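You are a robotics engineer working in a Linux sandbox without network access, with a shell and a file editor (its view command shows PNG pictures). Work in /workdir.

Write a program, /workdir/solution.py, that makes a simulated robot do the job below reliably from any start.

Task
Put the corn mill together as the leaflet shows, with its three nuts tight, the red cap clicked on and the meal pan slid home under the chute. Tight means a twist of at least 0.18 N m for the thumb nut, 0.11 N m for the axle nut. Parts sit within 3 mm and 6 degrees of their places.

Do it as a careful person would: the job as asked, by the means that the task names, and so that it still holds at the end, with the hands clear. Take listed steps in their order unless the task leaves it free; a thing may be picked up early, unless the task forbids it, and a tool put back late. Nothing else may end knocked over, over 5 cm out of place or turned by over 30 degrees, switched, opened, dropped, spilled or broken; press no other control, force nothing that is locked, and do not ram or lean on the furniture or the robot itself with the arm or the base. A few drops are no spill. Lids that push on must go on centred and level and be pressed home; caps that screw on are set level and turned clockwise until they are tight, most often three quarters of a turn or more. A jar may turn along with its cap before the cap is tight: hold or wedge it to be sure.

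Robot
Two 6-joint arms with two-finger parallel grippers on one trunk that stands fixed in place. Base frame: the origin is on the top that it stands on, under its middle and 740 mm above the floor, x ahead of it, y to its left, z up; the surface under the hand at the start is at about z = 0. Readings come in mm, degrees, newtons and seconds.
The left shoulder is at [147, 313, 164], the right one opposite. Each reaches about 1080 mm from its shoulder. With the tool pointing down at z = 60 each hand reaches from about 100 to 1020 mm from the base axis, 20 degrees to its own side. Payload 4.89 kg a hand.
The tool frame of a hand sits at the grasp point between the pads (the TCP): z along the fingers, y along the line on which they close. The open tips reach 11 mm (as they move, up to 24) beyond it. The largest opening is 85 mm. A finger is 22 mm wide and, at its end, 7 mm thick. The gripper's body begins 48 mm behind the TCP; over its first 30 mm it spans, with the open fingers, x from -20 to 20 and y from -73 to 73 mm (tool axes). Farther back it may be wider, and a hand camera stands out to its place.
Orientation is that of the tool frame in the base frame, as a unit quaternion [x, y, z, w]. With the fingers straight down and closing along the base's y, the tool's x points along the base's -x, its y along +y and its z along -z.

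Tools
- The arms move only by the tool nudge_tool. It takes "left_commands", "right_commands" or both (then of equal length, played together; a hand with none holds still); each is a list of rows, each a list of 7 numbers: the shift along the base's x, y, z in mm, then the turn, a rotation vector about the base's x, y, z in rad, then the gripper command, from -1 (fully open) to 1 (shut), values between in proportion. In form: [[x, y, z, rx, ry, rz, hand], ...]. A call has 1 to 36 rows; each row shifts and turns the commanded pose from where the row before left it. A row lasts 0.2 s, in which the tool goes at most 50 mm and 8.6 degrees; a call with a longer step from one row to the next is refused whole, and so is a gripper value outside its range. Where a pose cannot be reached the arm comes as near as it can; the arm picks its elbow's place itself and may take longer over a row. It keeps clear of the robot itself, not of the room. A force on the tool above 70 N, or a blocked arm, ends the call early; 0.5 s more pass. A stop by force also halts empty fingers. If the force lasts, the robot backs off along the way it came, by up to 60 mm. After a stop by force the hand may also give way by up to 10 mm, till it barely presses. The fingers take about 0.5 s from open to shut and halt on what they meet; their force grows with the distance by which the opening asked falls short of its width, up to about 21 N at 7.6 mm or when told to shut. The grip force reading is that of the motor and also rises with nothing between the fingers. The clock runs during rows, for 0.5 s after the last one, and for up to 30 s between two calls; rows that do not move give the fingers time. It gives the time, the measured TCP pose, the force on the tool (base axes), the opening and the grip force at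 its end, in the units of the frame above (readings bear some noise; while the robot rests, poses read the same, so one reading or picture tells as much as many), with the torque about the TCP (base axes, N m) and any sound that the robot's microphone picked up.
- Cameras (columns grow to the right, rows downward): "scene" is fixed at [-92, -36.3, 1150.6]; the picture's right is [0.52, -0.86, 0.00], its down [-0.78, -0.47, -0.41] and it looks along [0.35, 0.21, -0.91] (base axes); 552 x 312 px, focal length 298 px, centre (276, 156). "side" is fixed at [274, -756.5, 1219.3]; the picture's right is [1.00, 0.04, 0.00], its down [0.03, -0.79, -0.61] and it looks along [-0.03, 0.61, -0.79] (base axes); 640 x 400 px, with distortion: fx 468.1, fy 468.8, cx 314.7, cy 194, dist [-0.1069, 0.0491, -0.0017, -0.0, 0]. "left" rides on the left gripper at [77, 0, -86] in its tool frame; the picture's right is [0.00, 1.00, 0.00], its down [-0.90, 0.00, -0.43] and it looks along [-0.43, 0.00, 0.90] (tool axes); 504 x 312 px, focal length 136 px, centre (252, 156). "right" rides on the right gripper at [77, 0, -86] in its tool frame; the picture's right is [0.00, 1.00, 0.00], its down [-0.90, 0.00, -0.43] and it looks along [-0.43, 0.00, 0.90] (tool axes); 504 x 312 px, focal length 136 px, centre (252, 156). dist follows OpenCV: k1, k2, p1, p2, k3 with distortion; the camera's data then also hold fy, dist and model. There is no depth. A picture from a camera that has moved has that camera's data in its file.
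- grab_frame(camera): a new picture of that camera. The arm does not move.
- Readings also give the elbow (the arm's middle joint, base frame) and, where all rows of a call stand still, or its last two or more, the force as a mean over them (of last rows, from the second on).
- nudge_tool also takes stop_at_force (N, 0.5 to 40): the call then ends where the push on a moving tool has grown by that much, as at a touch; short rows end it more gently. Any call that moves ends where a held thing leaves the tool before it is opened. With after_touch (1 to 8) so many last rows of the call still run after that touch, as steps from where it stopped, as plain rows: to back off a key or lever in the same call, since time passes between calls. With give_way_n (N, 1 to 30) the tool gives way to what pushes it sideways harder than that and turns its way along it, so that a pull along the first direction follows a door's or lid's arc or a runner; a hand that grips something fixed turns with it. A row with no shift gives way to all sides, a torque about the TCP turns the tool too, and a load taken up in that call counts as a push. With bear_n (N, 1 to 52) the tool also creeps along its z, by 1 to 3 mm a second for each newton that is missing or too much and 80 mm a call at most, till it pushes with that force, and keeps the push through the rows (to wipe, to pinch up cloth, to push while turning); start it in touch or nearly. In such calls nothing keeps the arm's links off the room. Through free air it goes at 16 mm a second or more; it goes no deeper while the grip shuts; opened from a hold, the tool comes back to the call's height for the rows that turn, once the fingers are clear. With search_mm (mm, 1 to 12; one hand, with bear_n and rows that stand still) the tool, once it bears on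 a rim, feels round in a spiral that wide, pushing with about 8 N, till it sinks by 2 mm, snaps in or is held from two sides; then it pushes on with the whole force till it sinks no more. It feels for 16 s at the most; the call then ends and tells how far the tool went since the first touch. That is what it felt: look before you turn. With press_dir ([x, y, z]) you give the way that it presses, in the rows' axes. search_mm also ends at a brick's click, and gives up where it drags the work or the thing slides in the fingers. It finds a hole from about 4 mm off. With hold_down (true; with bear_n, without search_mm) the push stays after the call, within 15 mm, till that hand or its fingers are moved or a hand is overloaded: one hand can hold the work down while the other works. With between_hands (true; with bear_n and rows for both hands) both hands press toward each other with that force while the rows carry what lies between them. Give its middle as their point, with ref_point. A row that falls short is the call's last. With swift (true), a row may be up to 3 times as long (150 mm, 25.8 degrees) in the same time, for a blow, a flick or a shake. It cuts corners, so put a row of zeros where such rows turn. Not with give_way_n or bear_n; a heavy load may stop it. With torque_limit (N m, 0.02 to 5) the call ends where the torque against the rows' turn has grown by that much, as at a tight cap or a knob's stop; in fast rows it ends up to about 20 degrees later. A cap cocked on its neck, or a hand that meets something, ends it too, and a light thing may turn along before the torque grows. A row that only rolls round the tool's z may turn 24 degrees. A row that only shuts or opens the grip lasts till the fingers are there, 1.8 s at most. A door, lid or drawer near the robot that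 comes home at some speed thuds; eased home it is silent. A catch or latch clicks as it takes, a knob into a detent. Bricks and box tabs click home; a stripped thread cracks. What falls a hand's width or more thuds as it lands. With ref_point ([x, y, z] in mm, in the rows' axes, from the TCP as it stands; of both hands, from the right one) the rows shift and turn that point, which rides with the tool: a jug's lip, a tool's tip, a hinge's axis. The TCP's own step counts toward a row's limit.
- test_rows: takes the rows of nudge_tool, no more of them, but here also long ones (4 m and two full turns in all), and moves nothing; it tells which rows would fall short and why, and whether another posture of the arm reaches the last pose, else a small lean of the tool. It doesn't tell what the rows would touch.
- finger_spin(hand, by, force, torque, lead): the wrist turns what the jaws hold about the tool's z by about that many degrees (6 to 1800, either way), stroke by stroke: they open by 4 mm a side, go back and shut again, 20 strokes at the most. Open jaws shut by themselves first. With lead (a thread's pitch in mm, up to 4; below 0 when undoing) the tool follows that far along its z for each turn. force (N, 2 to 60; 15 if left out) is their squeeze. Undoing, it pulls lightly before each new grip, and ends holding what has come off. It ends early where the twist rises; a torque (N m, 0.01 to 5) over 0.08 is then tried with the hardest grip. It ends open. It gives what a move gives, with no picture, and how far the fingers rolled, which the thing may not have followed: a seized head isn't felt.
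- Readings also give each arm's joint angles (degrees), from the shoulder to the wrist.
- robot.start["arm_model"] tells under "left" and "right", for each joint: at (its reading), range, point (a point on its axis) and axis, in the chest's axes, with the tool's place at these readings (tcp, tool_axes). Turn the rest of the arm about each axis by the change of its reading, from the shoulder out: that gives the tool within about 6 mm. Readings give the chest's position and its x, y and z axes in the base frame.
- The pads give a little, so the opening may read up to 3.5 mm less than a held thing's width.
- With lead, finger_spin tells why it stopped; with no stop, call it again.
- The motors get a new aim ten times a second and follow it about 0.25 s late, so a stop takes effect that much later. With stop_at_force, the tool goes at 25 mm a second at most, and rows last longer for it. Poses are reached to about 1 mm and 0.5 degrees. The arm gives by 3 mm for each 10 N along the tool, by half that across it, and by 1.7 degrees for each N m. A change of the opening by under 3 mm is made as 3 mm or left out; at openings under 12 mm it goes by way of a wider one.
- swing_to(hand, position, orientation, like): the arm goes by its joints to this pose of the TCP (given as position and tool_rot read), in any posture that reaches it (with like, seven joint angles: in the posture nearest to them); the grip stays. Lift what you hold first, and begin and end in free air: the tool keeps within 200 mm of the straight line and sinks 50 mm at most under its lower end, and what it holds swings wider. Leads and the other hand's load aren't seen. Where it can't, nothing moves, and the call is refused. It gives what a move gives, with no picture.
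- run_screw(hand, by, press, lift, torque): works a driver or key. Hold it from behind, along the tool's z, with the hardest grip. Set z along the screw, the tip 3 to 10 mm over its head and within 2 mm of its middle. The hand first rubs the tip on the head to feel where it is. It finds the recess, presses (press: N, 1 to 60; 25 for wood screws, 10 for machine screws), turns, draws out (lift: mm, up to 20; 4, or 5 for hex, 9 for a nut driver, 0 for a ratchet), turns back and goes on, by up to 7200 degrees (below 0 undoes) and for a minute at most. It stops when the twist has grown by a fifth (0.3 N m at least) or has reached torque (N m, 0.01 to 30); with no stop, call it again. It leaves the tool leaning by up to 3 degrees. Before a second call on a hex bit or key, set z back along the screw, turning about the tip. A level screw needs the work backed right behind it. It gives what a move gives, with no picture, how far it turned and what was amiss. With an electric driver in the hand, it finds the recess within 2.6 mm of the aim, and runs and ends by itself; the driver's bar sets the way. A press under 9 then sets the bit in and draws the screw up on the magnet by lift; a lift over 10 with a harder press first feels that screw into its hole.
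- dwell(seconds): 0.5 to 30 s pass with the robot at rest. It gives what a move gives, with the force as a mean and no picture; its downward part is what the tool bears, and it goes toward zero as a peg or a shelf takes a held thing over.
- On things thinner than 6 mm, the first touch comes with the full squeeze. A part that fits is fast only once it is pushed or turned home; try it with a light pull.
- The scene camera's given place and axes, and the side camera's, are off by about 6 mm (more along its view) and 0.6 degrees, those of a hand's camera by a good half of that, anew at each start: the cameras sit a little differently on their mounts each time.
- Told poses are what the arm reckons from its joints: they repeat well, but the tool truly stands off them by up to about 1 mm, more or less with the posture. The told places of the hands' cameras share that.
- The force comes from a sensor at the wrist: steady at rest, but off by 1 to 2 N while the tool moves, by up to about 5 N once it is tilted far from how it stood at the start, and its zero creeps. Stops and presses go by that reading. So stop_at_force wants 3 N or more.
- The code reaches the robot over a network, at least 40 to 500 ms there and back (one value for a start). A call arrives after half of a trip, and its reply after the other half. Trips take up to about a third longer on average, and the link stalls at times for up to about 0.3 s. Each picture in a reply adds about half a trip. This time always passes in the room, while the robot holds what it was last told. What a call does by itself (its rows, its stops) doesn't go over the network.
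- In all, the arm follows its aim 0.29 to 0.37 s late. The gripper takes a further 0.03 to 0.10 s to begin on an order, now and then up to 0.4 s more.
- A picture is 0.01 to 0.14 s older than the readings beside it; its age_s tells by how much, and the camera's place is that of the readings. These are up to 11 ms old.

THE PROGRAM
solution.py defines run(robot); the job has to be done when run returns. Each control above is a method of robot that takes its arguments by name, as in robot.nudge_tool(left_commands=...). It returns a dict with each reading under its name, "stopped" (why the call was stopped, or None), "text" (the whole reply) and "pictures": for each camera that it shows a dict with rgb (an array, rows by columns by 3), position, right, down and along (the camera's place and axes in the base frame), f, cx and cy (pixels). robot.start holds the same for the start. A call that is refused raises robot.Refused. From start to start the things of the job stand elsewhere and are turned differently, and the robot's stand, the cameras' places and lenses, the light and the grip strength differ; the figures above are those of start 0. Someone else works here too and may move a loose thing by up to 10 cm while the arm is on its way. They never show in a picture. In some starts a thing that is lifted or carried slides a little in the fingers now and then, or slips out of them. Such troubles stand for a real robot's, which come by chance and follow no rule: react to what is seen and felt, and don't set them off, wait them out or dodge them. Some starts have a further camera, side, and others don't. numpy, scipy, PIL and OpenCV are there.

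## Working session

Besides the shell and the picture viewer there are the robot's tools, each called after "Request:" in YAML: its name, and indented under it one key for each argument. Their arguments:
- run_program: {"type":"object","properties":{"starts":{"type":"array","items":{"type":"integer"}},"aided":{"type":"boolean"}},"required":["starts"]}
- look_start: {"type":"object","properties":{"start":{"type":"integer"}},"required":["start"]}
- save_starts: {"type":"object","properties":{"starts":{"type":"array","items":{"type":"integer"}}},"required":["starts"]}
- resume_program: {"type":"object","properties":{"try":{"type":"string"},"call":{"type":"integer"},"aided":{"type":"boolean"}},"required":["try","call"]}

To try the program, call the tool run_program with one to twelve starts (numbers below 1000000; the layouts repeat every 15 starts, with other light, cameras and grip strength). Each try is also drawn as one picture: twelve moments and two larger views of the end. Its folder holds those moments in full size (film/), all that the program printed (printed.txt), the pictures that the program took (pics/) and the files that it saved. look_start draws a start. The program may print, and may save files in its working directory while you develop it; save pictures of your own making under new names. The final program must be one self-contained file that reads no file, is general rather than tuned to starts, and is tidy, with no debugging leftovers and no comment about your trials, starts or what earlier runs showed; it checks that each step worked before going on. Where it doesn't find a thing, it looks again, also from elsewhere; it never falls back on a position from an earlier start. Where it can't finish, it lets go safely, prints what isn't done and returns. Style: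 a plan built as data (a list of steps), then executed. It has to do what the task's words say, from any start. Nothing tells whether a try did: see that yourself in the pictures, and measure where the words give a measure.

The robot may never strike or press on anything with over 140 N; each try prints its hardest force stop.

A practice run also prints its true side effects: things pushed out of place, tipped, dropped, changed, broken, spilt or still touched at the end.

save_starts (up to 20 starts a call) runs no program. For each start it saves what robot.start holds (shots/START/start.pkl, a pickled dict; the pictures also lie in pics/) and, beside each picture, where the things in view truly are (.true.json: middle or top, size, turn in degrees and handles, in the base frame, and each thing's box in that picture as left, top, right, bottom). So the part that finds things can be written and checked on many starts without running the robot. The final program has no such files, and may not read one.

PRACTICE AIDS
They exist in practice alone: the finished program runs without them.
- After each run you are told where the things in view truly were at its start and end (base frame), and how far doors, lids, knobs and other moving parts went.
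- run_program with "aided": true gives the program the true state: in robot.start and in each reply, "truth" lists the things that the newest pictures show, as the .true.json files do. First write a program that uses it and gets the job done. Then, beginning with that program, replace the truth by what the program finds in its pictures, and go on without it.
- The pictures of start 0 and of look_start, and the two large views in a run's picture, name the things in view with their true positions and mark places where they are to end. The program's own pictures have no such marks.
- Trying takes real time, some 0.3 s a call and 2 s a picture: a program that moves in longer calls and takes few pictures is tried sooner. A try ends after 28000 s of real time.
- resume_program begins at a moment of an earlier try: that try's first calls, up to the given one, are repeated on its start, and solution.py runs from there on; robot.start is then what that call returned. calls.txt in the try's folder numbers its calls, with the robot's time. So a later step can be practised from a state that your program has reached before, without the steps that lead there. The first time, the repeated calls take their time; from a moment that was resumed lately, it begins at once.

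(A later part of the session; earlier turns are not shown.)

```bash
cd /workdir; cat src/35_vision.py src/40_robot.py
```

```text
# ---------------------------------------------------------------- pictures

class View:
    """A hand camera's picture with its colours balanced on the wood."""

    def __init__(self, picture, camera, robot_balls):
        self.camera, self.told = camera, pose(picture["position"])
        self.told[:3, :3] = Rotation.from_matrix(np.array([picture[axis] for axis in ("right", "down", "along")]).T).as_matrix()
        self.lens = np.array([[picture["f"], 0, picture["cx"] - 0.5], [0, picture["f"], picture["cy"] - 0.5], [0, 0, 1]])
        rgb = np.asarray(picture["rgb"], np.float32)
        red, green, blue = np.moveaxis(rgb, -1, 0)
        wood = (red > 1.03 * green) & (red < 1.4 * green) & (green > 1.12 * blue) & (green < 2 * blue) & (green > 60)
        level = np.median(rgb[wood], 0) if wood.sum() > 500 else np.array([185, 155, 110])
        self.image = cv2.GaussianBlur((rgb / level).astype(np.float32), (0, 0), 0.5)
        height, width = red.shape
        columns, rows = np.meshgrid(np.arange(1.5, width, 4), np.arange(1.5, height, 4))
        rays = unit(np.stack([columns, rows, 1 + 0 * rows], -1) @ inverse(self.lens).T @ self.frame[:3, :3].T)
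        centres = robot_balls[:, :3] - self.eye
        covered = (rays @ centres.T > np.sqrt(np.maximum((centres ** 2).sum(1) - robot_balls[:, 3] ** 2, 0))).any(-1)
        self.steepness = cv2.resize(np.maximum(-rays[..., 2], 0).astype(np.float32), (width, height))
        self.clear = cv2.resize((~covered).astype(np.uint8), (width, height), interpolation=cv2.INTER_NEAREST)
        self.clear[[0, 1, -2, -1]] = self.clear[:, [0, 1, -2, -1]] = 0

    @property
    def frame(self):
        return self.told @ self.camera.correction

    @property
    def eye(self):
        return self.frame[:3, 3]

    def project(self, points):
        rays = carry(inverse(self.frame), points) @ self.lens.T
        return rays[..., :2] / np.maximum(rays[..., 2:], 1.0)

    def shows(self, points):
        pixels = np.clip(self.project(points) + 0.5, 0, np.array(self.clear.shape[::-1]) - 1).astype(int)
        return self.clear[pixels[..., 1], pixels[..., 0]] > 0

    def colours(self, pixels):
        return cv2.remap(self.image, pixels.astype(np.float32), None, cv2.INTER_CUBIC, borderMode=cv2.BORDER_REPLICATE)


@dataclass
class Camera:
    """How a hand camera really sits, relative to where it is told to be."""
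    correction: np.ndarray = field(default_factory=pose)


def hidden(points, eye, things):
    """Which points lie behind one of the things."""
    behind = np.zeros(len(points), bool)
    for thing in things:
        if off_segment(thing.pose[:3, 3], points.mean(0), eye) < thing.kind.extent + np.ptp(points, axis=0).max():
            steps = points[:, None] + unit(eye - points)[:, None] * np.geomspace(4, 200, 28)[:, None]
            behind |= (depth_off(thing.kind.solids, carry(inverse(thing.pose), steps)) < -0.7).any(1)
    return behind


# ---------------------------------------------------------------- fitting a shape to its edges

EDGE_TRUST = 200.0
CAMERA_FREEDOM = (3, 3, 5, 0.35, 0.35, 0.35)


class EdgeSight:
    """The edge points of a thing that one view shows, and where it shows them."""

    def __init__(self, view, thing, others=()):
        edges, points = thing.kind.edges, carry(thing.pose, thing.kind.edges[:, :3])
        facing = (unit(view.eye - points) * (edges[:, 3:5] @ thing.pose[:3, :2].T)).sum(1)
        showing = view.shows(points) & ((edges[:, 6] == ALL_ROUND) | (edges[:, 6] * (facing - 0.05) > 0))
        if showing.any():
            showing[showing] = ~hidden(points[showing], view.eye, [thing, *others])
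        self.view, self.edges, self.share = view, edges[showing], showing.mean()

    def measure(self, frame, reach):
        """The points, how far (px) the picture's edge lies outside each, its contrast, and px per mm of a point's shift."""
        view, points = self.view, carry(frame, self.edges[:, :3])
        normals = self.edges[:, 3:5] @ frame[:3, :2].T
        pixels = view.project(points)
        slopes = (view.project(points[:, None] + 0.01 * np.eye(3)) - pixels[:, None]) / 0.01
        along = unit(np.einsum("nk,nkj->nj", np.cross(frame[:3, 2], normals), slopes))
        across = along[:, ::-1] * [1, -1]
        across *= np.sign(np.einsum("nk,nkj,nj->n", normals, slopes, across))[:, None]
        offsets = np.arange(-reach - 1, reach + 1.01, 0.25)
        profile = np.einsum("nsc,nc->ns", view.colours(pixels[:, None] + offsets[:, None] * across[:, None]),
                            TINTS[self.edges[:, 5].astype(int)])
        drop, offsets = profile[:, :-6] - profile[:, 6:], offsets[3:-3]
        peaked = (drop[:, 1:-1] >= drop[:, :-2]) & (drop[:, 1:-1] > drop[:, 2:])
        best = 1 + np.argmax(peaked * drop[:, 1:-1] * np.exp(-0.5 * (offsets[1:-1] / reach) ** 2), 1)
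        before, peak, after = (drop[np.arange(len(best)), best + k] for k in (-1, 0, 1))
        offset = offsets[best] + np.clip(0.125 * (after - before) / np.maximum(2 * peak - before - after, 1e-6), -0.25, 0.25)
        contrast = np.clip((peak - 0.06) / 0.3, 0, 1) * peaked[np.arange(len(best)), best - 1]
        return points, offset, contrast, np.einsum("nkj,nj->nk", slopes, across)


def sensitivity(frame, points, gains):
    """Pixels per mm and per degree, for shifts and turns of points about a frame's own axes."""
    gains = gains @ frame[:3, :3]
    return np.hstack([gains, np.radians(np.cross(carry(inverse(frame), points), gains))])


def fit(thing, views, freedom, others=(), reach=3.0, pivot=None, camera=None):
    """The thing moved onto its edges in the views, with how well it then matches.

    freedom gives the likely shifts and turns along the axes of the pivot frame (its own by default).
    With a camera, that camera's correction is fitted along with it.
    """
    pivot = thing.pose if pivot is None else pivot
    spread = np.array([*freedom, *(CAMERA_FREEDOM if camera else ())], float) + 1e-3
    change, placed = np.zeros(len(spread)), thing
    if camera:
        change[6:] = [*camera.correction[:3, 3], *np.degrees(turn_between(pose(), camera.correction))]
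    for turn, width in enumerate((reach, reach, (reach + 1.25) / 2, 1.5, 1.25, 1.25)):
        if turn in (0, 3):
            sights = [sight for sight in (EdgeSight(view, placed, others) for view in views) if len(sight.edges)]
            if not sights:
                return replace(thing, match=0.0)
        normal, pull, agreement = np.diag(spread ** -2), -change / spread ** 2, []
        for sight in sights:
            points, offset, contrast, gains = sight.measure(placed.pose, round(width * 4) / 4)
            rows = sensitivity(pivot, points, gains)
            if camera:
                rows = np.hstack([rows, -sensitivity(sight.view.frame, points, gains)])
            weight = contrast / (1 + (offset / (0.35 * width)) ** 2) ** 2 * EDGE_TRUST / max(len(points), 30)
            normal, pull = normal + rows.T @ (rows * weight[:, None]), pull + rows.T @ (weight * offset)
            agreement.append(contrast * np.exp(-(offset / 0.7) ** 2))
        change += np.linalg.solve(normal, pull)
        placed = replace(thing, pose=pivot @ small_pose(change) @ inverse(pivot) @ thing.pose)
        if camera:
            camera.correction = small_pose(change[6:])
    agreement = np.concatenate(agreement)
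    one_view = np.where(thing.kind.edges[:, 6] == ALL_ROUND, 1, 0.5).sum()
    return replace(placed, match=agreement.sum() / max(len(agreement), one_view))


def standing(kind, shift=8.0, turn=8.0, rise=0.0):
    """The freedom of a thing that stands level."""
    return shift, shift, rise, 0, 0, turn if kind.period else 0


# ---------------------------------------------------------------- finding things on the table

TABLE = np.array([[-60.0, -720], [700, 720]])
FOUND = 0.3
FEET = [drum(76, 0, 100, (60, 420)), drum(76, 0, 100, (60, -420)), *STAND]


class Map:
    """The views laid over one another on level planes, on a grid of the table."""

    def __init__(self, views, cell, blockers=(), area=TABLE):
        self.views, self.cell, self.layers, self.corner = views, cell, {}, area[0]
        self.size = tuple(np.ceil((area[1] - area[0]) / cell).astype(int))
        self.weights = []
        for view in views:
            clear = view.clear.copy()
            for corners in (corners for thing in blockers for corners in outlines(thing)):
                cv2.fillConvexPoly(clear, cv2.convexHull(np.clip(view.project(corners), -3e3, 3e3).astype(np.int32)), 0)
            self.weights.append(clear * view.steepness ** 8 * np.float32(300 / max(view.eye[2], 200)) ** 2)
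        columns, rows = np.meshgrid(*map(np.arange, self.size))
        ground = np.dstack([self.corner[0] + cell * columns, self.corner[1] + cell * rows, 5 + 0 * rows])
        self.free = depth_off(FEET, ground) > 12
        for thing in blockers:
            self.free &= depth_off(thing.kind.solids[:1], carry(inverse(thing.pose), ground)) > 6

    def layer(self, z, tint):
        """How much of the tint the views agree on at that height, and where it is seen at all."""
        if (z, tint) not in self.layers:
            total = np.zeros((*self.size[::-1], 2), np.float32)
            grid = np.array([[self.cell, 0, self.corner[0]], [0, self.cell, self.corner[1]], [0, 0, z], [0, 0, 1]])
            for view, weight in zip(self.views, self.weights):
                to_pixels = view.lens @ inverse(view.frame)[:3] @ grid
                amount = np.clip(view.image @ TINTS[tint] - min(TINTS[tint].sum(), 0), 0, 2 if tint >= DARK else 1)
                total += cv2.warpPerspective(np.dstack([amount * weight, weight]).astype(np.float32), to_pixels, self.size,
                                             flags=cv2.INTER_LINEAR | cv2.WARP_INVERSE_MAP)
            seen = total[..., 1] > 0.01
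            self.layers[z, tint] = np.where(seen, total[..., 0] / (total[..., 1] + 1e-9), 0), seen
        return self.layers[z, tint]

    def candidates(self, kind, count):
        """The poses at which the kind's edges fit best."""
        edges = kind.edges[kind.edges[:, 6] != NEAR_SIDE]
        span = length(edges[:, :2]).max()
        inset, half = np.clip(span / 25, 2.6, 6), int(span / self.cell) + 5
        best, best_yaw = np.full(self.size[::-1], -1.0), np.zeros(self.size[::-1])
        for yaw in np.arange(0, kind.period or 1, min(np.degrees(1.6 * inset / span), 15)):
            turned, scores = pose(yaw=yaw)[:2, :2].T, []
            for z, tint in np.unique(edges[:, [2, 5]], axis=0):
                group = edges[(edges[:, 2] == z) & (edges[:, 5] == tint)]
                amount, seen = self.layer(z, int(tint))
                score = 0
                for way, unseen in ((1, 0), (-1, 1)):
                    kernel = np.zeros((2 * half + 1,) * 2, np.float32)
                    cells = np.round((group[:, :2] - way * inset * group[:, 3:5]) @ turned / self.cell).astype(int) + half
                    np.add.at(kernel, (cells[:, 1], cells[:, 0]), way / len(group))
                    score = score + cv2.filter2D(amount + np.float32(unseen * 0.3) * ~seen, -1, kernel, borderType=cv2.BORDER_REPLICATE)
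                scores.append(np.clip(score, 0, 1) ** (len(group) / len(edges)) if span < 60 else score * len(group) / len(edges))
            score = np.prod(scores, 0) if span < 60 else np.sum(scores, 0)
            best_yaw[score > best] = yaw
            best = np.maximum(best, score)
        best[~self.free] = -1
        found = []
        for _ in range(count):
            row, column = np.unravel_index(best.argmax(), best.shape)
            at = self.corner + self.cell * np.array([column, row])
            found.append(Thing(kind, pose((*at, 0), best_yaw[row, column]), best[row, column]))
            cv2.circle(best, (int(column), int(row)), int(max(span, 20) / self.cell), -1, -1)
        return found


def outlines(thing):
    """For each of a thing's solids, points whose hull encloses it."""
    ring = np.stack([np.cos(np.arange(12) * np.pi / 6), np.sin(np.arange(12) * np.pi / 6)], -1)
    for x, y, half_x, half_y, r0, r1, z0, z1, _ in thing.kind.solids:
        rims = [np.c_[(x, y) + np.sign(ring.round(3)) * (half_x, half_y) + (r + 2) * ring, np.full(12, z)] for r, z in ((r0, z0), (r1, z1))]
        yield carry(thing.pose, np.vstack(rims))


def best_views(thing, views, count, others=()):
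    """The views that show a thing largest and most from above."""
    middle, points = carry(thing.pose, (0, 0, thing.kind.height)), carry(thing.pose, thing.kind.edges[::5, :3])
    worth = [(view.shows(points) & ~hidden(points, view.eye, others)).mean() * unit(view.eye - middle)[2] ** 2
             / length(view.eye - middle) for view in views]
    return [views[k] for k in np.argsort(worth)[::-1][:count] if worth[k] > 0.3 * max(worth)]


def crowd(a, b):
    """Whether two things would have to share room."""
    if gap(a.pose, b.pose) > a.kind.radius + b.kind.radius:
        return False
    small, large = sorted((a, b), key=lambda thing: thing.kind.radius)
    ground = small.kind.balls[small.kind.balls[:, 2] < 5, :3] * [1, 1, 0.6]
    return depth_off(large.kind.solids, carry(inverse(large.pose) @ small.pose, ground)).min() < 1


def spot_parts(views, wanted, known, area=TABLE):
    """The best matches for a list of kinds, in the room that the known things leave."""
    table, guesses = Map(views, 2.0, known, area), []
    for kind in dict.fromkeys(wanted):
        for guess in table.candidates(kind, kind.count + (2 if kind.radius > 40 else 6)):
            if guess.match > 0.05:
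                guesses.append(fit(guess, best_views(guess, views, 4, known), standing(kind), known, reach=2))
    found, wanted = [], list(wanted)
    for guess in sorted(guesses, key=lambda guess: -guess.match - 0.1 * (guess.kind.radius > 40)):
        if guess.match > FOUND and guess.kind in wanted and not any(crowd(guess, thing) for thing in [*found, *known]):
            found.append(replace(guess, doubt=1.0))
            wanted.remove(guess.kind)
    return found


# ---------------------------------------------------------------- driving an arm

ROWS_A_CALL = 36


class Arm:
    """One arm with its hand: what it reads and its basic moves."""

    def __init__(self, robot, side, readings):
        self.robot, self.side, self.readings = robot, side, readings
        self.opening, self.aim, self.load = self.width, self.pose, None

    @property
    def pose(self):
        frame = pose(self.readings[f"{self.side}_position"])
        frame[:3, :3] = Rotation.from_quat(self.readings[f"{self.side}_tool_rot"]).as_matrix()
        return frame

    @property
    def joints(self):
        return np.array(self.readings[f"{self.side}_joint angles"], float)[[0, 1, 3, 4, 5, 6]]

    @property
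    def width(self):
        return self.readings[f"{self.side}_gripper_width"]

    @property
    def force(self):
        return np.array(self.readings[f"{self.side}_contact_force"], float)

    @property
    def twist(self):
        return self.readings[f"{self.side}_torque"][2]

    @property
    def roll_room(self):
        """How far the wrist can still turn clockwise and anticlockwise."""
        roll = SIDES[self.side] * self.joints[5]
        return JOINT_HIGH[5] + roll, JOINT_HIGH[5] - roll

    def call(self, control, **arguments):
        try:
            reply = getattr(self.robot, control)(**arguments)
        except self.robot.Refused as refusal:
            raise Setback(f"{control} was refused: {refusal}") from refusal
        self.readings.update(reply)
        return reply

    def commands(self, start, poses):
        hand = float(np.clip(1 - 2 * self.opening / FULL_OPENING, -1, 1))
        rows = [[*(b[:3, 3] - a[:3, 3]), *turn_between(a, b), hand] for a, b in zip([start, *poses], poses)]
        return np.array(rows).tolist()

    def follow(self, poses, **options):
        """Runs through the poses, a row each, and returns why it stopped early, if it did."""
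        rows, stopped = self.commands(self.aim, poses), None
        while rows and not stopped:
            stopped = self.call("nudge_tool", **{f"{self.side}_commands": rows[:ROWS_A_CALL]}, **options)["stopped"]
            rows = rows[ROWS_A_CALL:]
        self.aim = self.pose if stopped or {"bear_n", "give_way_n"} & set(options) else poses[-1]
        return stopped

    def move(self, goal, step=40.0, **options):
        return self.follow(line(self.aim, goal, step), **options)

    def stay(self, rows=1, **options):
        return self.follow([self.aim] * rows, **options)

    def open_to(self, opening):
        self.opening = opening
        return self.stay()

    def align(self, goal, within=0.3):
        """Comes down on a pose from the same side each time, which takes up the play in the joints."""
        outward = unit((goal[:3, 3] - [60, 420 * SIDES[self.side], 0]) * [1, 1, 0])
        above = shifted(goal, 2 * np.cross(UP, outward) + 3 * UP)
        for _ in range(3):
            stopped = self.follow([*line(self.aim, above, 25), above, goal])
            self.aim = self.pose
            if stopped or gap(self.pose, goal) < within:
                break
        return stopped
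```

```bash
cd /workdir; cat src/50_cell.py src/60_carry.py
```

```text
# ---------------------------------------------------------------- the work place

# Camera places (x, y on the arm's own side, z), with the hand's yaw and tilt, for looking over the table.
SURVEY = [(400, 130, 300, 0, 0), (170, 150, 300, 0, 10), (250, 350, 300, 0, 20), (430, 420, 300, 0, 0), (230, 580, 300, 0, 25)]
FURTHER = [(100, 620, 300, 60, 20), (400, 600, 300, 0, 0), (560, 330, 340, 180, 0), (330, 250, 280, 90, 0), (120, 220, 280, 0, 25),
           (200, 20, 300, 0, 10), (400, 0, 320, 180, 0)]
# Tool places (x, z) and yaws over the mill, for calibrating a camera.
CALIBRATION = [(0, 215, 0), (0, 215, 90), (0, 215, 180), (0, 215, 270), (100, 140, 0), (-100, 140, 180)]
MOVED_BY = 150.0


def camera_over(at, yaw, tilt):
    """The tool pose that puts the hand's camera at a point."""
    tool = pose(yaw=yaw, pitch=180 + tilt)
    return shifted(tool, np.array(at) - carry(tool, CAMERA_AT))


@dataclass
class Load:
    """A part in the fingers, with its pose in the tool frame and the pose in which it stood."""
    kind: Kind
    pose: np.ndarray
    origin: np.ndarray

    @property
    def balls(self):
        return np.c_[carry(self.pose, self.kind.balls[:, :3]), self.kind.balls[:, 3]]


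class Cell:
    """The robot and what it knows of the things round it."""

    def __init__(self, robot):
        self.robot, self.readings = robot, dict(robot.start)
        self.arms = {side: Arm(robot, side, self.readings) for side in SIDES}
        self.cameras = {side: Camera() for side in SIDES}
        self.mill = self.leaflet = None
        self.mill_for, self.loose, self.fitted, self.table_points, self.attempted = {}, [], [], [], []

    @property
    def fixed(self):
        return [thing for thing in (self.mill, self.leaflet, *self.fitted) if thing]

    @property
    def things(self):
        return self.fixed + self.loose

    @property
    def joints(self):
        return {side: arm.joints for side, arm in self.arms.items()}

    @property
    def unfitted(self):
        return [kind for kind in PARTS for _ in range(kind.count - sum(thing.kind is kind for thing in self.fitted))]

    def part(self, kind):
        return next(thing for thing in self.fitted if thing.kind is kind)

    def others(self, thing):
        return [other for other in self.things if other is not thing]

    def space(self, side, without=None):
        return Space(side, self.others(without), self.arms[OTHER[side]].joints)

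    def view(self, side, picture):
        arm = self.arms[side]
        return View(picture, self.cameras[side], robot_balls(side, arm.joints, self.arms[OTHER[side]].joints, arm.width))

    def look(self, side):
        return self.view(side, self.robot.grab_frame(camera=side)["pictures"][side])

    def path(self, side, goal):
        """A free path to a tool pose or to joint angles; None if there is none."""
        arm = self.arms[side]
        joints = joints_for(side, goal)[0] if np.ndim(goal) == 2 else goal
        opening, load = (arm.width, arm.load.balls) if arm.load else (arm.opening, None)
        return self.space(side).route(arm.joints, joints, opening, load)

    def travel(self, side, path):
        arm = self.arms[side]
        if path is None:
            raise Setback(f"the {side} arm has no free path")
        if len(path):
            stopped = arm.follow([*path, path[-1]])
            if stopped or length(arm.pose[:3, 3] - path[-1][:3, 3]) > 5:
                arm.aim = arm.pose
                raise Setback(f"the {side} arm did not arrive: {stopped}")

    def go(self, side, goal):
        self.travel(side, self.path(side, goal))

    def retreat_for(self, side, park):
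        """The posture that an arm has to be in for the other one to reach its park; None if none will do."""
        arm, other = self.arms[side], self.arms[OTHER[side]]
        for retreat in (arm.joints, *(parked(side, *place) for place in PARKS)):
            if (Space(other.side, self.things, retreat).route(other.joints, park, other.opening) is not None
                    and self.path(side, retreat) is not None):
                return retreat
        return None

    def make_way(self, side, park=None):
        """Parks the other arm, so that this one can work."""
        park = parked(OTHER[side]) if park is None else park
        retreat = self.retreat_for(side, park)
        if retreat is None:
            raise Setback("the arms are in each other's way")
        self.go(side, retreat)
        self.go(OTHER[side], park)

    def has_paths(self, plan, shift):
        """Whether the arm can get to the part, and with it to its goal shifted by so much."""
        thing, side, opening = plan.thing, plan.side, open_width(plan.thing.kind)
        retreat, space = self.retreat_for(side, plan.park), Space(side, self.others(thing), plan.park)
        if retreat is None:
            return False
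        over_part = joints_for(side, hover(space, thing.pose @ plan.grasp, opening))[0]
        over_goal = joints_for(side, shifted(plan.goal @ plan.grasp, shift))[0]
        load = Load(thing.kind, inverse(plan.grasp), thing.pose)
        return (Space(side, self.things, plan.park).route(retreat, over_part, opening) is not None
                and space.route(over_part, over_goal, thing.kind.hold.width, load.balls) is not None)

    def choose(self, plans, shift):
        """The best plan that has free paths, shunning what is like the plans that came to nothing; None if there is none."""
        blocked = []
        for _ in range(min(len(plans), 12)):
            plan = max(plans, key=lambda plan: plan.worth - 3 * sum(map(plan.likeness, self.attempted))
                       - 8 * sum(plan.likeness(other) for other in blocked if np.allclose(other.park, plan.park)))
            if self.has_paths(plan, shift):
                self.attempted.append(plan)
                return plan
            blocked.append(plan)
            plans = [other for other in plans if other is not plan]
        return None

    def look_from(self, side, tools):
        """Views from those of the tool poses that can be reached."""
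        views = []
        for tool in tools:
            if self.space(side).room_at(tool, self.arms[side].opening)[0] > 8:
                try:
                    self.go(side, tool)
                    views.append(self.look(side))
                except Setback:
                    continue
        return views

    def look_over(self, side, places):
        sign = SIDES[side]
        return self.look_from(side, [camera_over((x, y * sign, z), yaw * sign, tilt) for x, y, z, yaw, tilt in places])

    def find_mill(self):
        """Finds the mill and the leaflet that stands behind it."""
        views = [self.view(side, self.robot.start["pictures"][side]) for side in SIDES]
        for side, y in (("left", 0), ("left", 250), ("right", 250), (None, None)):
            table = Map(views, 4.0)
            mill = table.candidates(MILL, 1)[0]
            leaflets = [found for found in table.candidates(LEAFLET, 8) if gap(found.pose, mill.pose) < 400]
            if mill.match > 0.24 and leaflets and leaflets[0].match > 0.5:
                self.mill, self.leaflet = replace(mill, doubt=8), replace(leaflets[0], doubt=10)
                return
            if side:
                self.make_way(side)
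                views += self.look_over(side, [(330, y, 470, 0, 0)])
        raise Stuck("the mill and its leaflet were not found")

    def calibrate(self, side):
        """Finds how the hand's camera sits and where the mill is for this arm; returns views of its side of the table."""
        self.make_way(side)
        tools = np.array([self.mill.pose @ pose((x, 0, z), yaw, 180) for x, z, yaw in CALIBRATION])
        near = self.look_from(side, tools[np.argsort(-np.nan_to_num(joints_for(side, tools)[:, 5]))])
        wide, mill = self.look_over(side, SURVEY), self.mill
        for views, reach in ((near, 5), (near + wide[:2], 2)):
            mill = fit(mill, views, standing(MILL, rise=0.7), reach=reach, camera=self.cameras[side])
        if len(near) < 3 or mill.match < 0.4:
            raise Stuck(f"the {side} camera could not be calibrated on the mill")
        self.mill_for[side], self.mill = mill.pose, replace(mill, doubt=0)
        return near + wide

    def prepare(self):
        """Calibrates both cameras and finds everything."""
        self.find_mill()
        views = [view for side in SIDES for view in self.calibrate(side)]
        leaflet = fit(self.leaflet, best_views(self.leaflet, views, 5), standing(LEAFLET), reach=4)
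        self.leaflet = replace(leaflet, doubt=3) if leaflet.match > 0.4 else self.leaflet
        self.survey(views)
        self.table_points = [thing.pose[:2, 3] for thing in self.things]

    def survey(self, views=()):
        """Finds the loose parts in the views, and looks from other places while any is missing."""
        views = list(views)
        rounds = [(side, places) for places in ((FURTHER,) if views else (SURVEY, FURTHER)) for side in SIDES]
        for side, places in [*rounds, (None, None)]:
            if len(views) > len(SURVEY):
                self.loose = spot_parts(views, self.unfitted, self.fixed)
                if len(self.loose) == len(self.unfitted):
                    return
            if side:
                self.make_way(side)
                views += self.look_over(side, places)

    def review(self, view, target):
        """Follows the loose parts in a view to where they are now; says whether the target is still in its place."""
        in_place = False
        for thing in sorted(self.loose, key=lambda thing: thing is not target):
            others = self.others(thing)
            if thing is not target and (gap(thing.pose, target.pose) > 220 or EdgeSight(view, thing, others).share < 0.9):
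                continue
            seen = fit(thing, [view], standing(thing.kind), others)
            if seen.match > FOUND:
                in_place |= thing is target
            else:
                area = thing.pose[:2, 3] + (MOVED_BY + thing.kind.radius) * np.array([[-1], [1]])
                found = spot_parts([view], [thing.kind], others, area)
                if not found and thing is target:
                    self.loose.remove(thing)
                    raise Setback(f"the {thing.kind.name} is no longer where it was")
                seen = found[0] if found else thing
            thing.pose = seen.pose
        return in_place


# ---------------------------------------------------------------- taking and setting down

TOUCH, TUG = 4.0, 14.0


def holds(arm):
    return arm.load is not None and arm.load.kind.hold.width - 4.5 < arm.width < arm.load.kind.hold.width + 3


def held_pose(arm):
    return arm.pose @ arm.load.pose


def foot_of(arm):
    """The height of the held part's foot."""
    return held_pose(arm)[2, 3]


def tool_for(arm, part_pose):
    return part_pose @ inverse(arm.load.pose)


def come_down(arm, goal, gently):
    """Goes down to a pose, feeling its way over the last stretch; returns whether it met something."""
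    if arm.aim[2, 3] > goal[2, 3] + gently + 5 and arm.move(raised(goal, gently), 30):
        return True
    return bool(arm.move(goal, 5, stop_at_force=TOUCH + 1))


def pick(cell, plan):
    """Grips a part and lifts it."""
    side, thing, kind = plan.side, plan.thing, plan.thing.kind
    arm = cell.arms[side]
    cell.make_way(side, plan.park)
    arm.opening = open_width(kind)
    cell.go(side, hover(cell.space(side, thing), thing.pose @ plan.grasp, arm.opening))
    views = [cell.look(side)]
    if not cell.review(views[0], thing):
        raise Setback(f"the {kind.name} has been moved")
    grasp = thing.pose @ plan.grasp
    if room_along(cell.space(side, thing), grasp[None], rises(70), arm.opening)[0] < -2:
        raise Setback(f"something is in the way of the {kind.name}")
    if come_down(arm, grasp, kind.height - kind.hold.low + 8):
        raise Setback(f"the fingers met something over the {kind.name}")
    views.append(cell.look(side))
    seen = fit(thing, views, standing(kind, rise=0.5), cell.others(thing))
    if kind in LOOKALIKE:
        tell_apart(cell, thing, seen, views)
    if seen.match < FOUND or gap(seen.pose, thing.pose) > FINGER_ROOM / 2:
        raise Setback(f"the {kind.name} is not between the fingers")
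    arm.open_to(0)
    held = squared_up(inverse(arm.pose) @ seen.pose, plan.grasp, kind)
    arm.load = Load(kind, held, arm.pose @ held)
    cell.loose.remove(thing)
    if not holds(arm):
        raise Setback(f"the {kind.name} was not gripped")
    eased = raised(arm.aim, 12)
    stopped = arm.follow([*line(arm.aim, eased, 6), *line(eased, hover(cell.space(side), arm.aim, open_width(kind)), 30)])
    if stopped or not holds(arm):
        raise Setback(f"the {kind.name} did not come up with the hand")


def tell_apart(cell, thing, seen, views):
    """Swaps a part's name with its lookalike's if close views show that they were mixed up."""
    rival = fit(replace(thing, kind=LOOKALIKE[thing.kind]), views, standing(thing.kind, rise=0.5), cell.others(thing))
    twins = [other for other in cell.loose if other.kind is rival.kind]
    if twins and rival.match > seen.match:
        min(twins, key=lambda other: other.match).kind = thing.kind
        thing.kind, thing.pose, thing.match = rival.kind, rival.pose, 1.0
        raise Setback(f"that is a {rival.kind.name}")


def squared_up(held, grasp, kind):
    """A part's pose in the tool frame once the closing pads have centred it, and turned it if it has flats."""
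    if kind.hold.spots == Hold.spots:
        return shifted(held, (0, -held[1, 3], 0))
    held = inverse(grasp) @ pose((grasp @ held)[:3, 3])
    return shifted(held, (0, -carry(held, (grasp[0, 3], 0, 0))[1], 0))


def measure_load(cell, side):
    """Looks at the held part, which may have slid down or swung between the pads; returns the view."""
    arm = cell.arms[side]
    view, kind = cell.look(side), arm.load.kind
    pads = arm.pose @ pose((0, 0, tip_reach(kind.hold.width) - 4))
    thing, swing = Thing(kind, held_pose(arm)), 3.0 if kind.radius > 40 else 0.5
    slid, in_place = (fit(thing, [view], (0.3, 0.2, slide, 0, swing, 0.3), reach=5, pivot=pads) for slide in (2.5, 0.1))
    if not holds(arm) or slid.match < 0.08:
        raise Setback(f"the {kind.name} does not sit in the fingers as it did")
    slide = (inverse(pads) @ slid.pose @ inverse(thing.pose) @ pads)[2, 3]
    arm.load.pose = inverse(arm.pose) @ (slid if slide > 2 else in_place).pose
    return view


def let_go(cell, side):
    """Opens the fingers and draws them straight up."""
    arm = cell.arms[side]
    kind, arm.load = arm.load.kind, None
    arm.open_to(max(kind.hold.width + 10, arm.width + 6))
    withdraw(cell, side)


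def withdraw(cell, side):
    """Raises the hand clear of whatever stands under it; says whether it came up freely."""
    arm = cell.arms[side]
    arm.aim, options = arm.pose, {}
    if gap(arm.aim, cell.mill.pose) < 130:
        top = max(thing.pose[2, 3] + thing.kind.height for thing in [cell.mill, *cell.fitted])
        foot = foot_of(arm) if arm.load else arm.aim[2, 3] - tip_reach(arm.width)
        goal, options = raised(arm.aim, max(top + 12 - foot, 0)), {"stop_at_force": TUG} if arm.load else {}
    else:
        goal = hover(cell.space(side), arm.aim, arm.width) if arm.aim[2, 3] < TRAVEL_HEIGHT - 30 else arm.aim
    eased = raised(arm.aim, 1)
    return goal[2, 3] < eased[2, 3] or not arm.follow([eased, *line(eased, goal, 25), goal], **options)


def set_down(cell, side, goal):
    """Stands the held part on the table."""
    arm = cell.arms[side]
    kind = arm.load.kind
    tool = tool_for(arm, goal)
    path = cell.path(side, hover(cell.space(side), tool, open_width(kind)))
    cell.travel(side, cell.path(side, raised(tool, 70)) if path is None else path)
    if not come_down(arm, raised(tool, 8), 25):
        arm.move(raised(tool, -2), 2, stop_at_force=TOUCH)
    if not holds(arm) or foot_of(arm) > 15:
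        raise Setback(f"the {kind.name} did not reach the table")
    let_go(cell, side)
    cell.loose.append(Thing(kind, goal))


def free_spots(cell, thing):
    """Poses on the table, between the things that stood on it, with the most room round the part first."""
    hull = cv2.convexHull(np.array(cell.table_points, np.float32))
    places = [(x, y, 0) for x in range(150, 500, 20) for y in range(-400, 401, 20)
              if cv2.pointPolygonTest(hull, (x, y), True) > 25]
    spots = np.array([pose(at, yaw) for at in places for yaw in (range(0, 180, 45) if thing.kind.radius > 45 else [0])])
    ground = balls_at(spots, thing.kind.balls[thing.kind.balls[:, 2] < 5])[..., :3]
    room = depth_off(FEET, ground).min(1) - 60
    for other in cell.others(thing):
        room = np.minimum(room, depth_off(other.kind.solids, carry(inverse(other.pose), ground)).min(1))
    worth = np.minimum(room, 60) - length(spots[:, :2, 3] - thing.pose[:2, 3]) / 40
    chosen = []
    for spot in spots[room > 22][np.argsort(-worth[room > 22])]:
        if len(chosen) < 12 and all(gap(spot, other) > 45 for other in chosen):
            chosen.append(spot)
    return chosen


def turns_of(kind, spot):
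    """The ways round in which a part can stand at a spot."""
    return np.array([spot @ pose(yaw=yaw) for yaw in range(0, 360, 180 if kind.radius > 45 else 30)])


def stage(cell, thing, suits=lambda moved: True):
    """Moves a part to a free spot that suits, with the hand leaning if need be; says whether it found a way."""
    spots = [spot for spot in free_spots(cell, thing) if suits(replace(thing, pose=spot))]
    for tilt in TILTS if spots else ():
        goals = np.vstack([turns_of(thing.kind, spot) for spot in spots[:4]])
        plan = cell.choose(carries(thing, cell.things, cell.joints, goals, rises(70), tilt), 70 * UP)
        if plan:
            pick(cell, plan)
            measure_load(cell, plan.side)
            set_down(cell, plan.side, plan.goal)
            return True
    return False


def hindrances(cell, part):
    """The loose things that stand in the way of the best grasps that a part would have without them."""
    kind, others = part.kind, [thing for thing in cell.loose if thing is not part]
    for tilt in TILTS:
        plans = carries(part, cell.fixed, cell.joints, part.pose[None], rises(70), tilt)
        blocking = [[thing for thing in others if room_along(Space(plan.side, [thing], plan.park), (part.pose @ plan.grasp)[None],
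                                                             rises(70), open_width(kind))[0] <= 0]
                    for plan in sorted(plans, key=lambda plan: -plan.worth)[:8]]
        if any(blocking):
            return list(dict.fromkeys(thing for things in sorted(blocking, key=len) for thing in things))
    return []


def put_back(cell, side):
    """Stands the held part where it came from or, failing that, on a free spot."""
    arm = cell.arms[side]
    kind, origin = arm.load.kind, arm.load.origin
    goals = [pose((*origin[:2, 3], 0), yaw_of(origin))]
    for spot in free_spots(cell, Thing(kind, origin))[:4]:
        turns = turns_of(kind, spot)
        room = room_along(cell.space(side), tool_for(arm, turns), rises(70), open_width(kind))
        if room.max() > 3:
            goals.append(turns[room.argmax()])
    for goal in goals:
        try:
            return set_down(cell, side, goal)
        except Setback:
            if not holds(arm):
                raise
            withdraw(cell, side)
    raise Stuck(f"there is no room to put the {kind.name} down")


def clear_hands(cell):
    """Gets both hands empty and clear of the things."""
    for side, arm in cell.arms.items():
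        if arm.load and not holds(arm):
            last = held_pose(arm)
            cell.loose.append(Thing(arm.load.kind, pose((*last[:2, 3], 0), yaw_of(last))))
            let_go(cell, side)
        elif not withdraw(cell, side) and arm.load:
            name = arm.load.kind.name
            let_go(cell, side)
            raise Stuck(f"the {name} is jammed on the mill")
        elif arm.load:
            put_back(cell, side)
```

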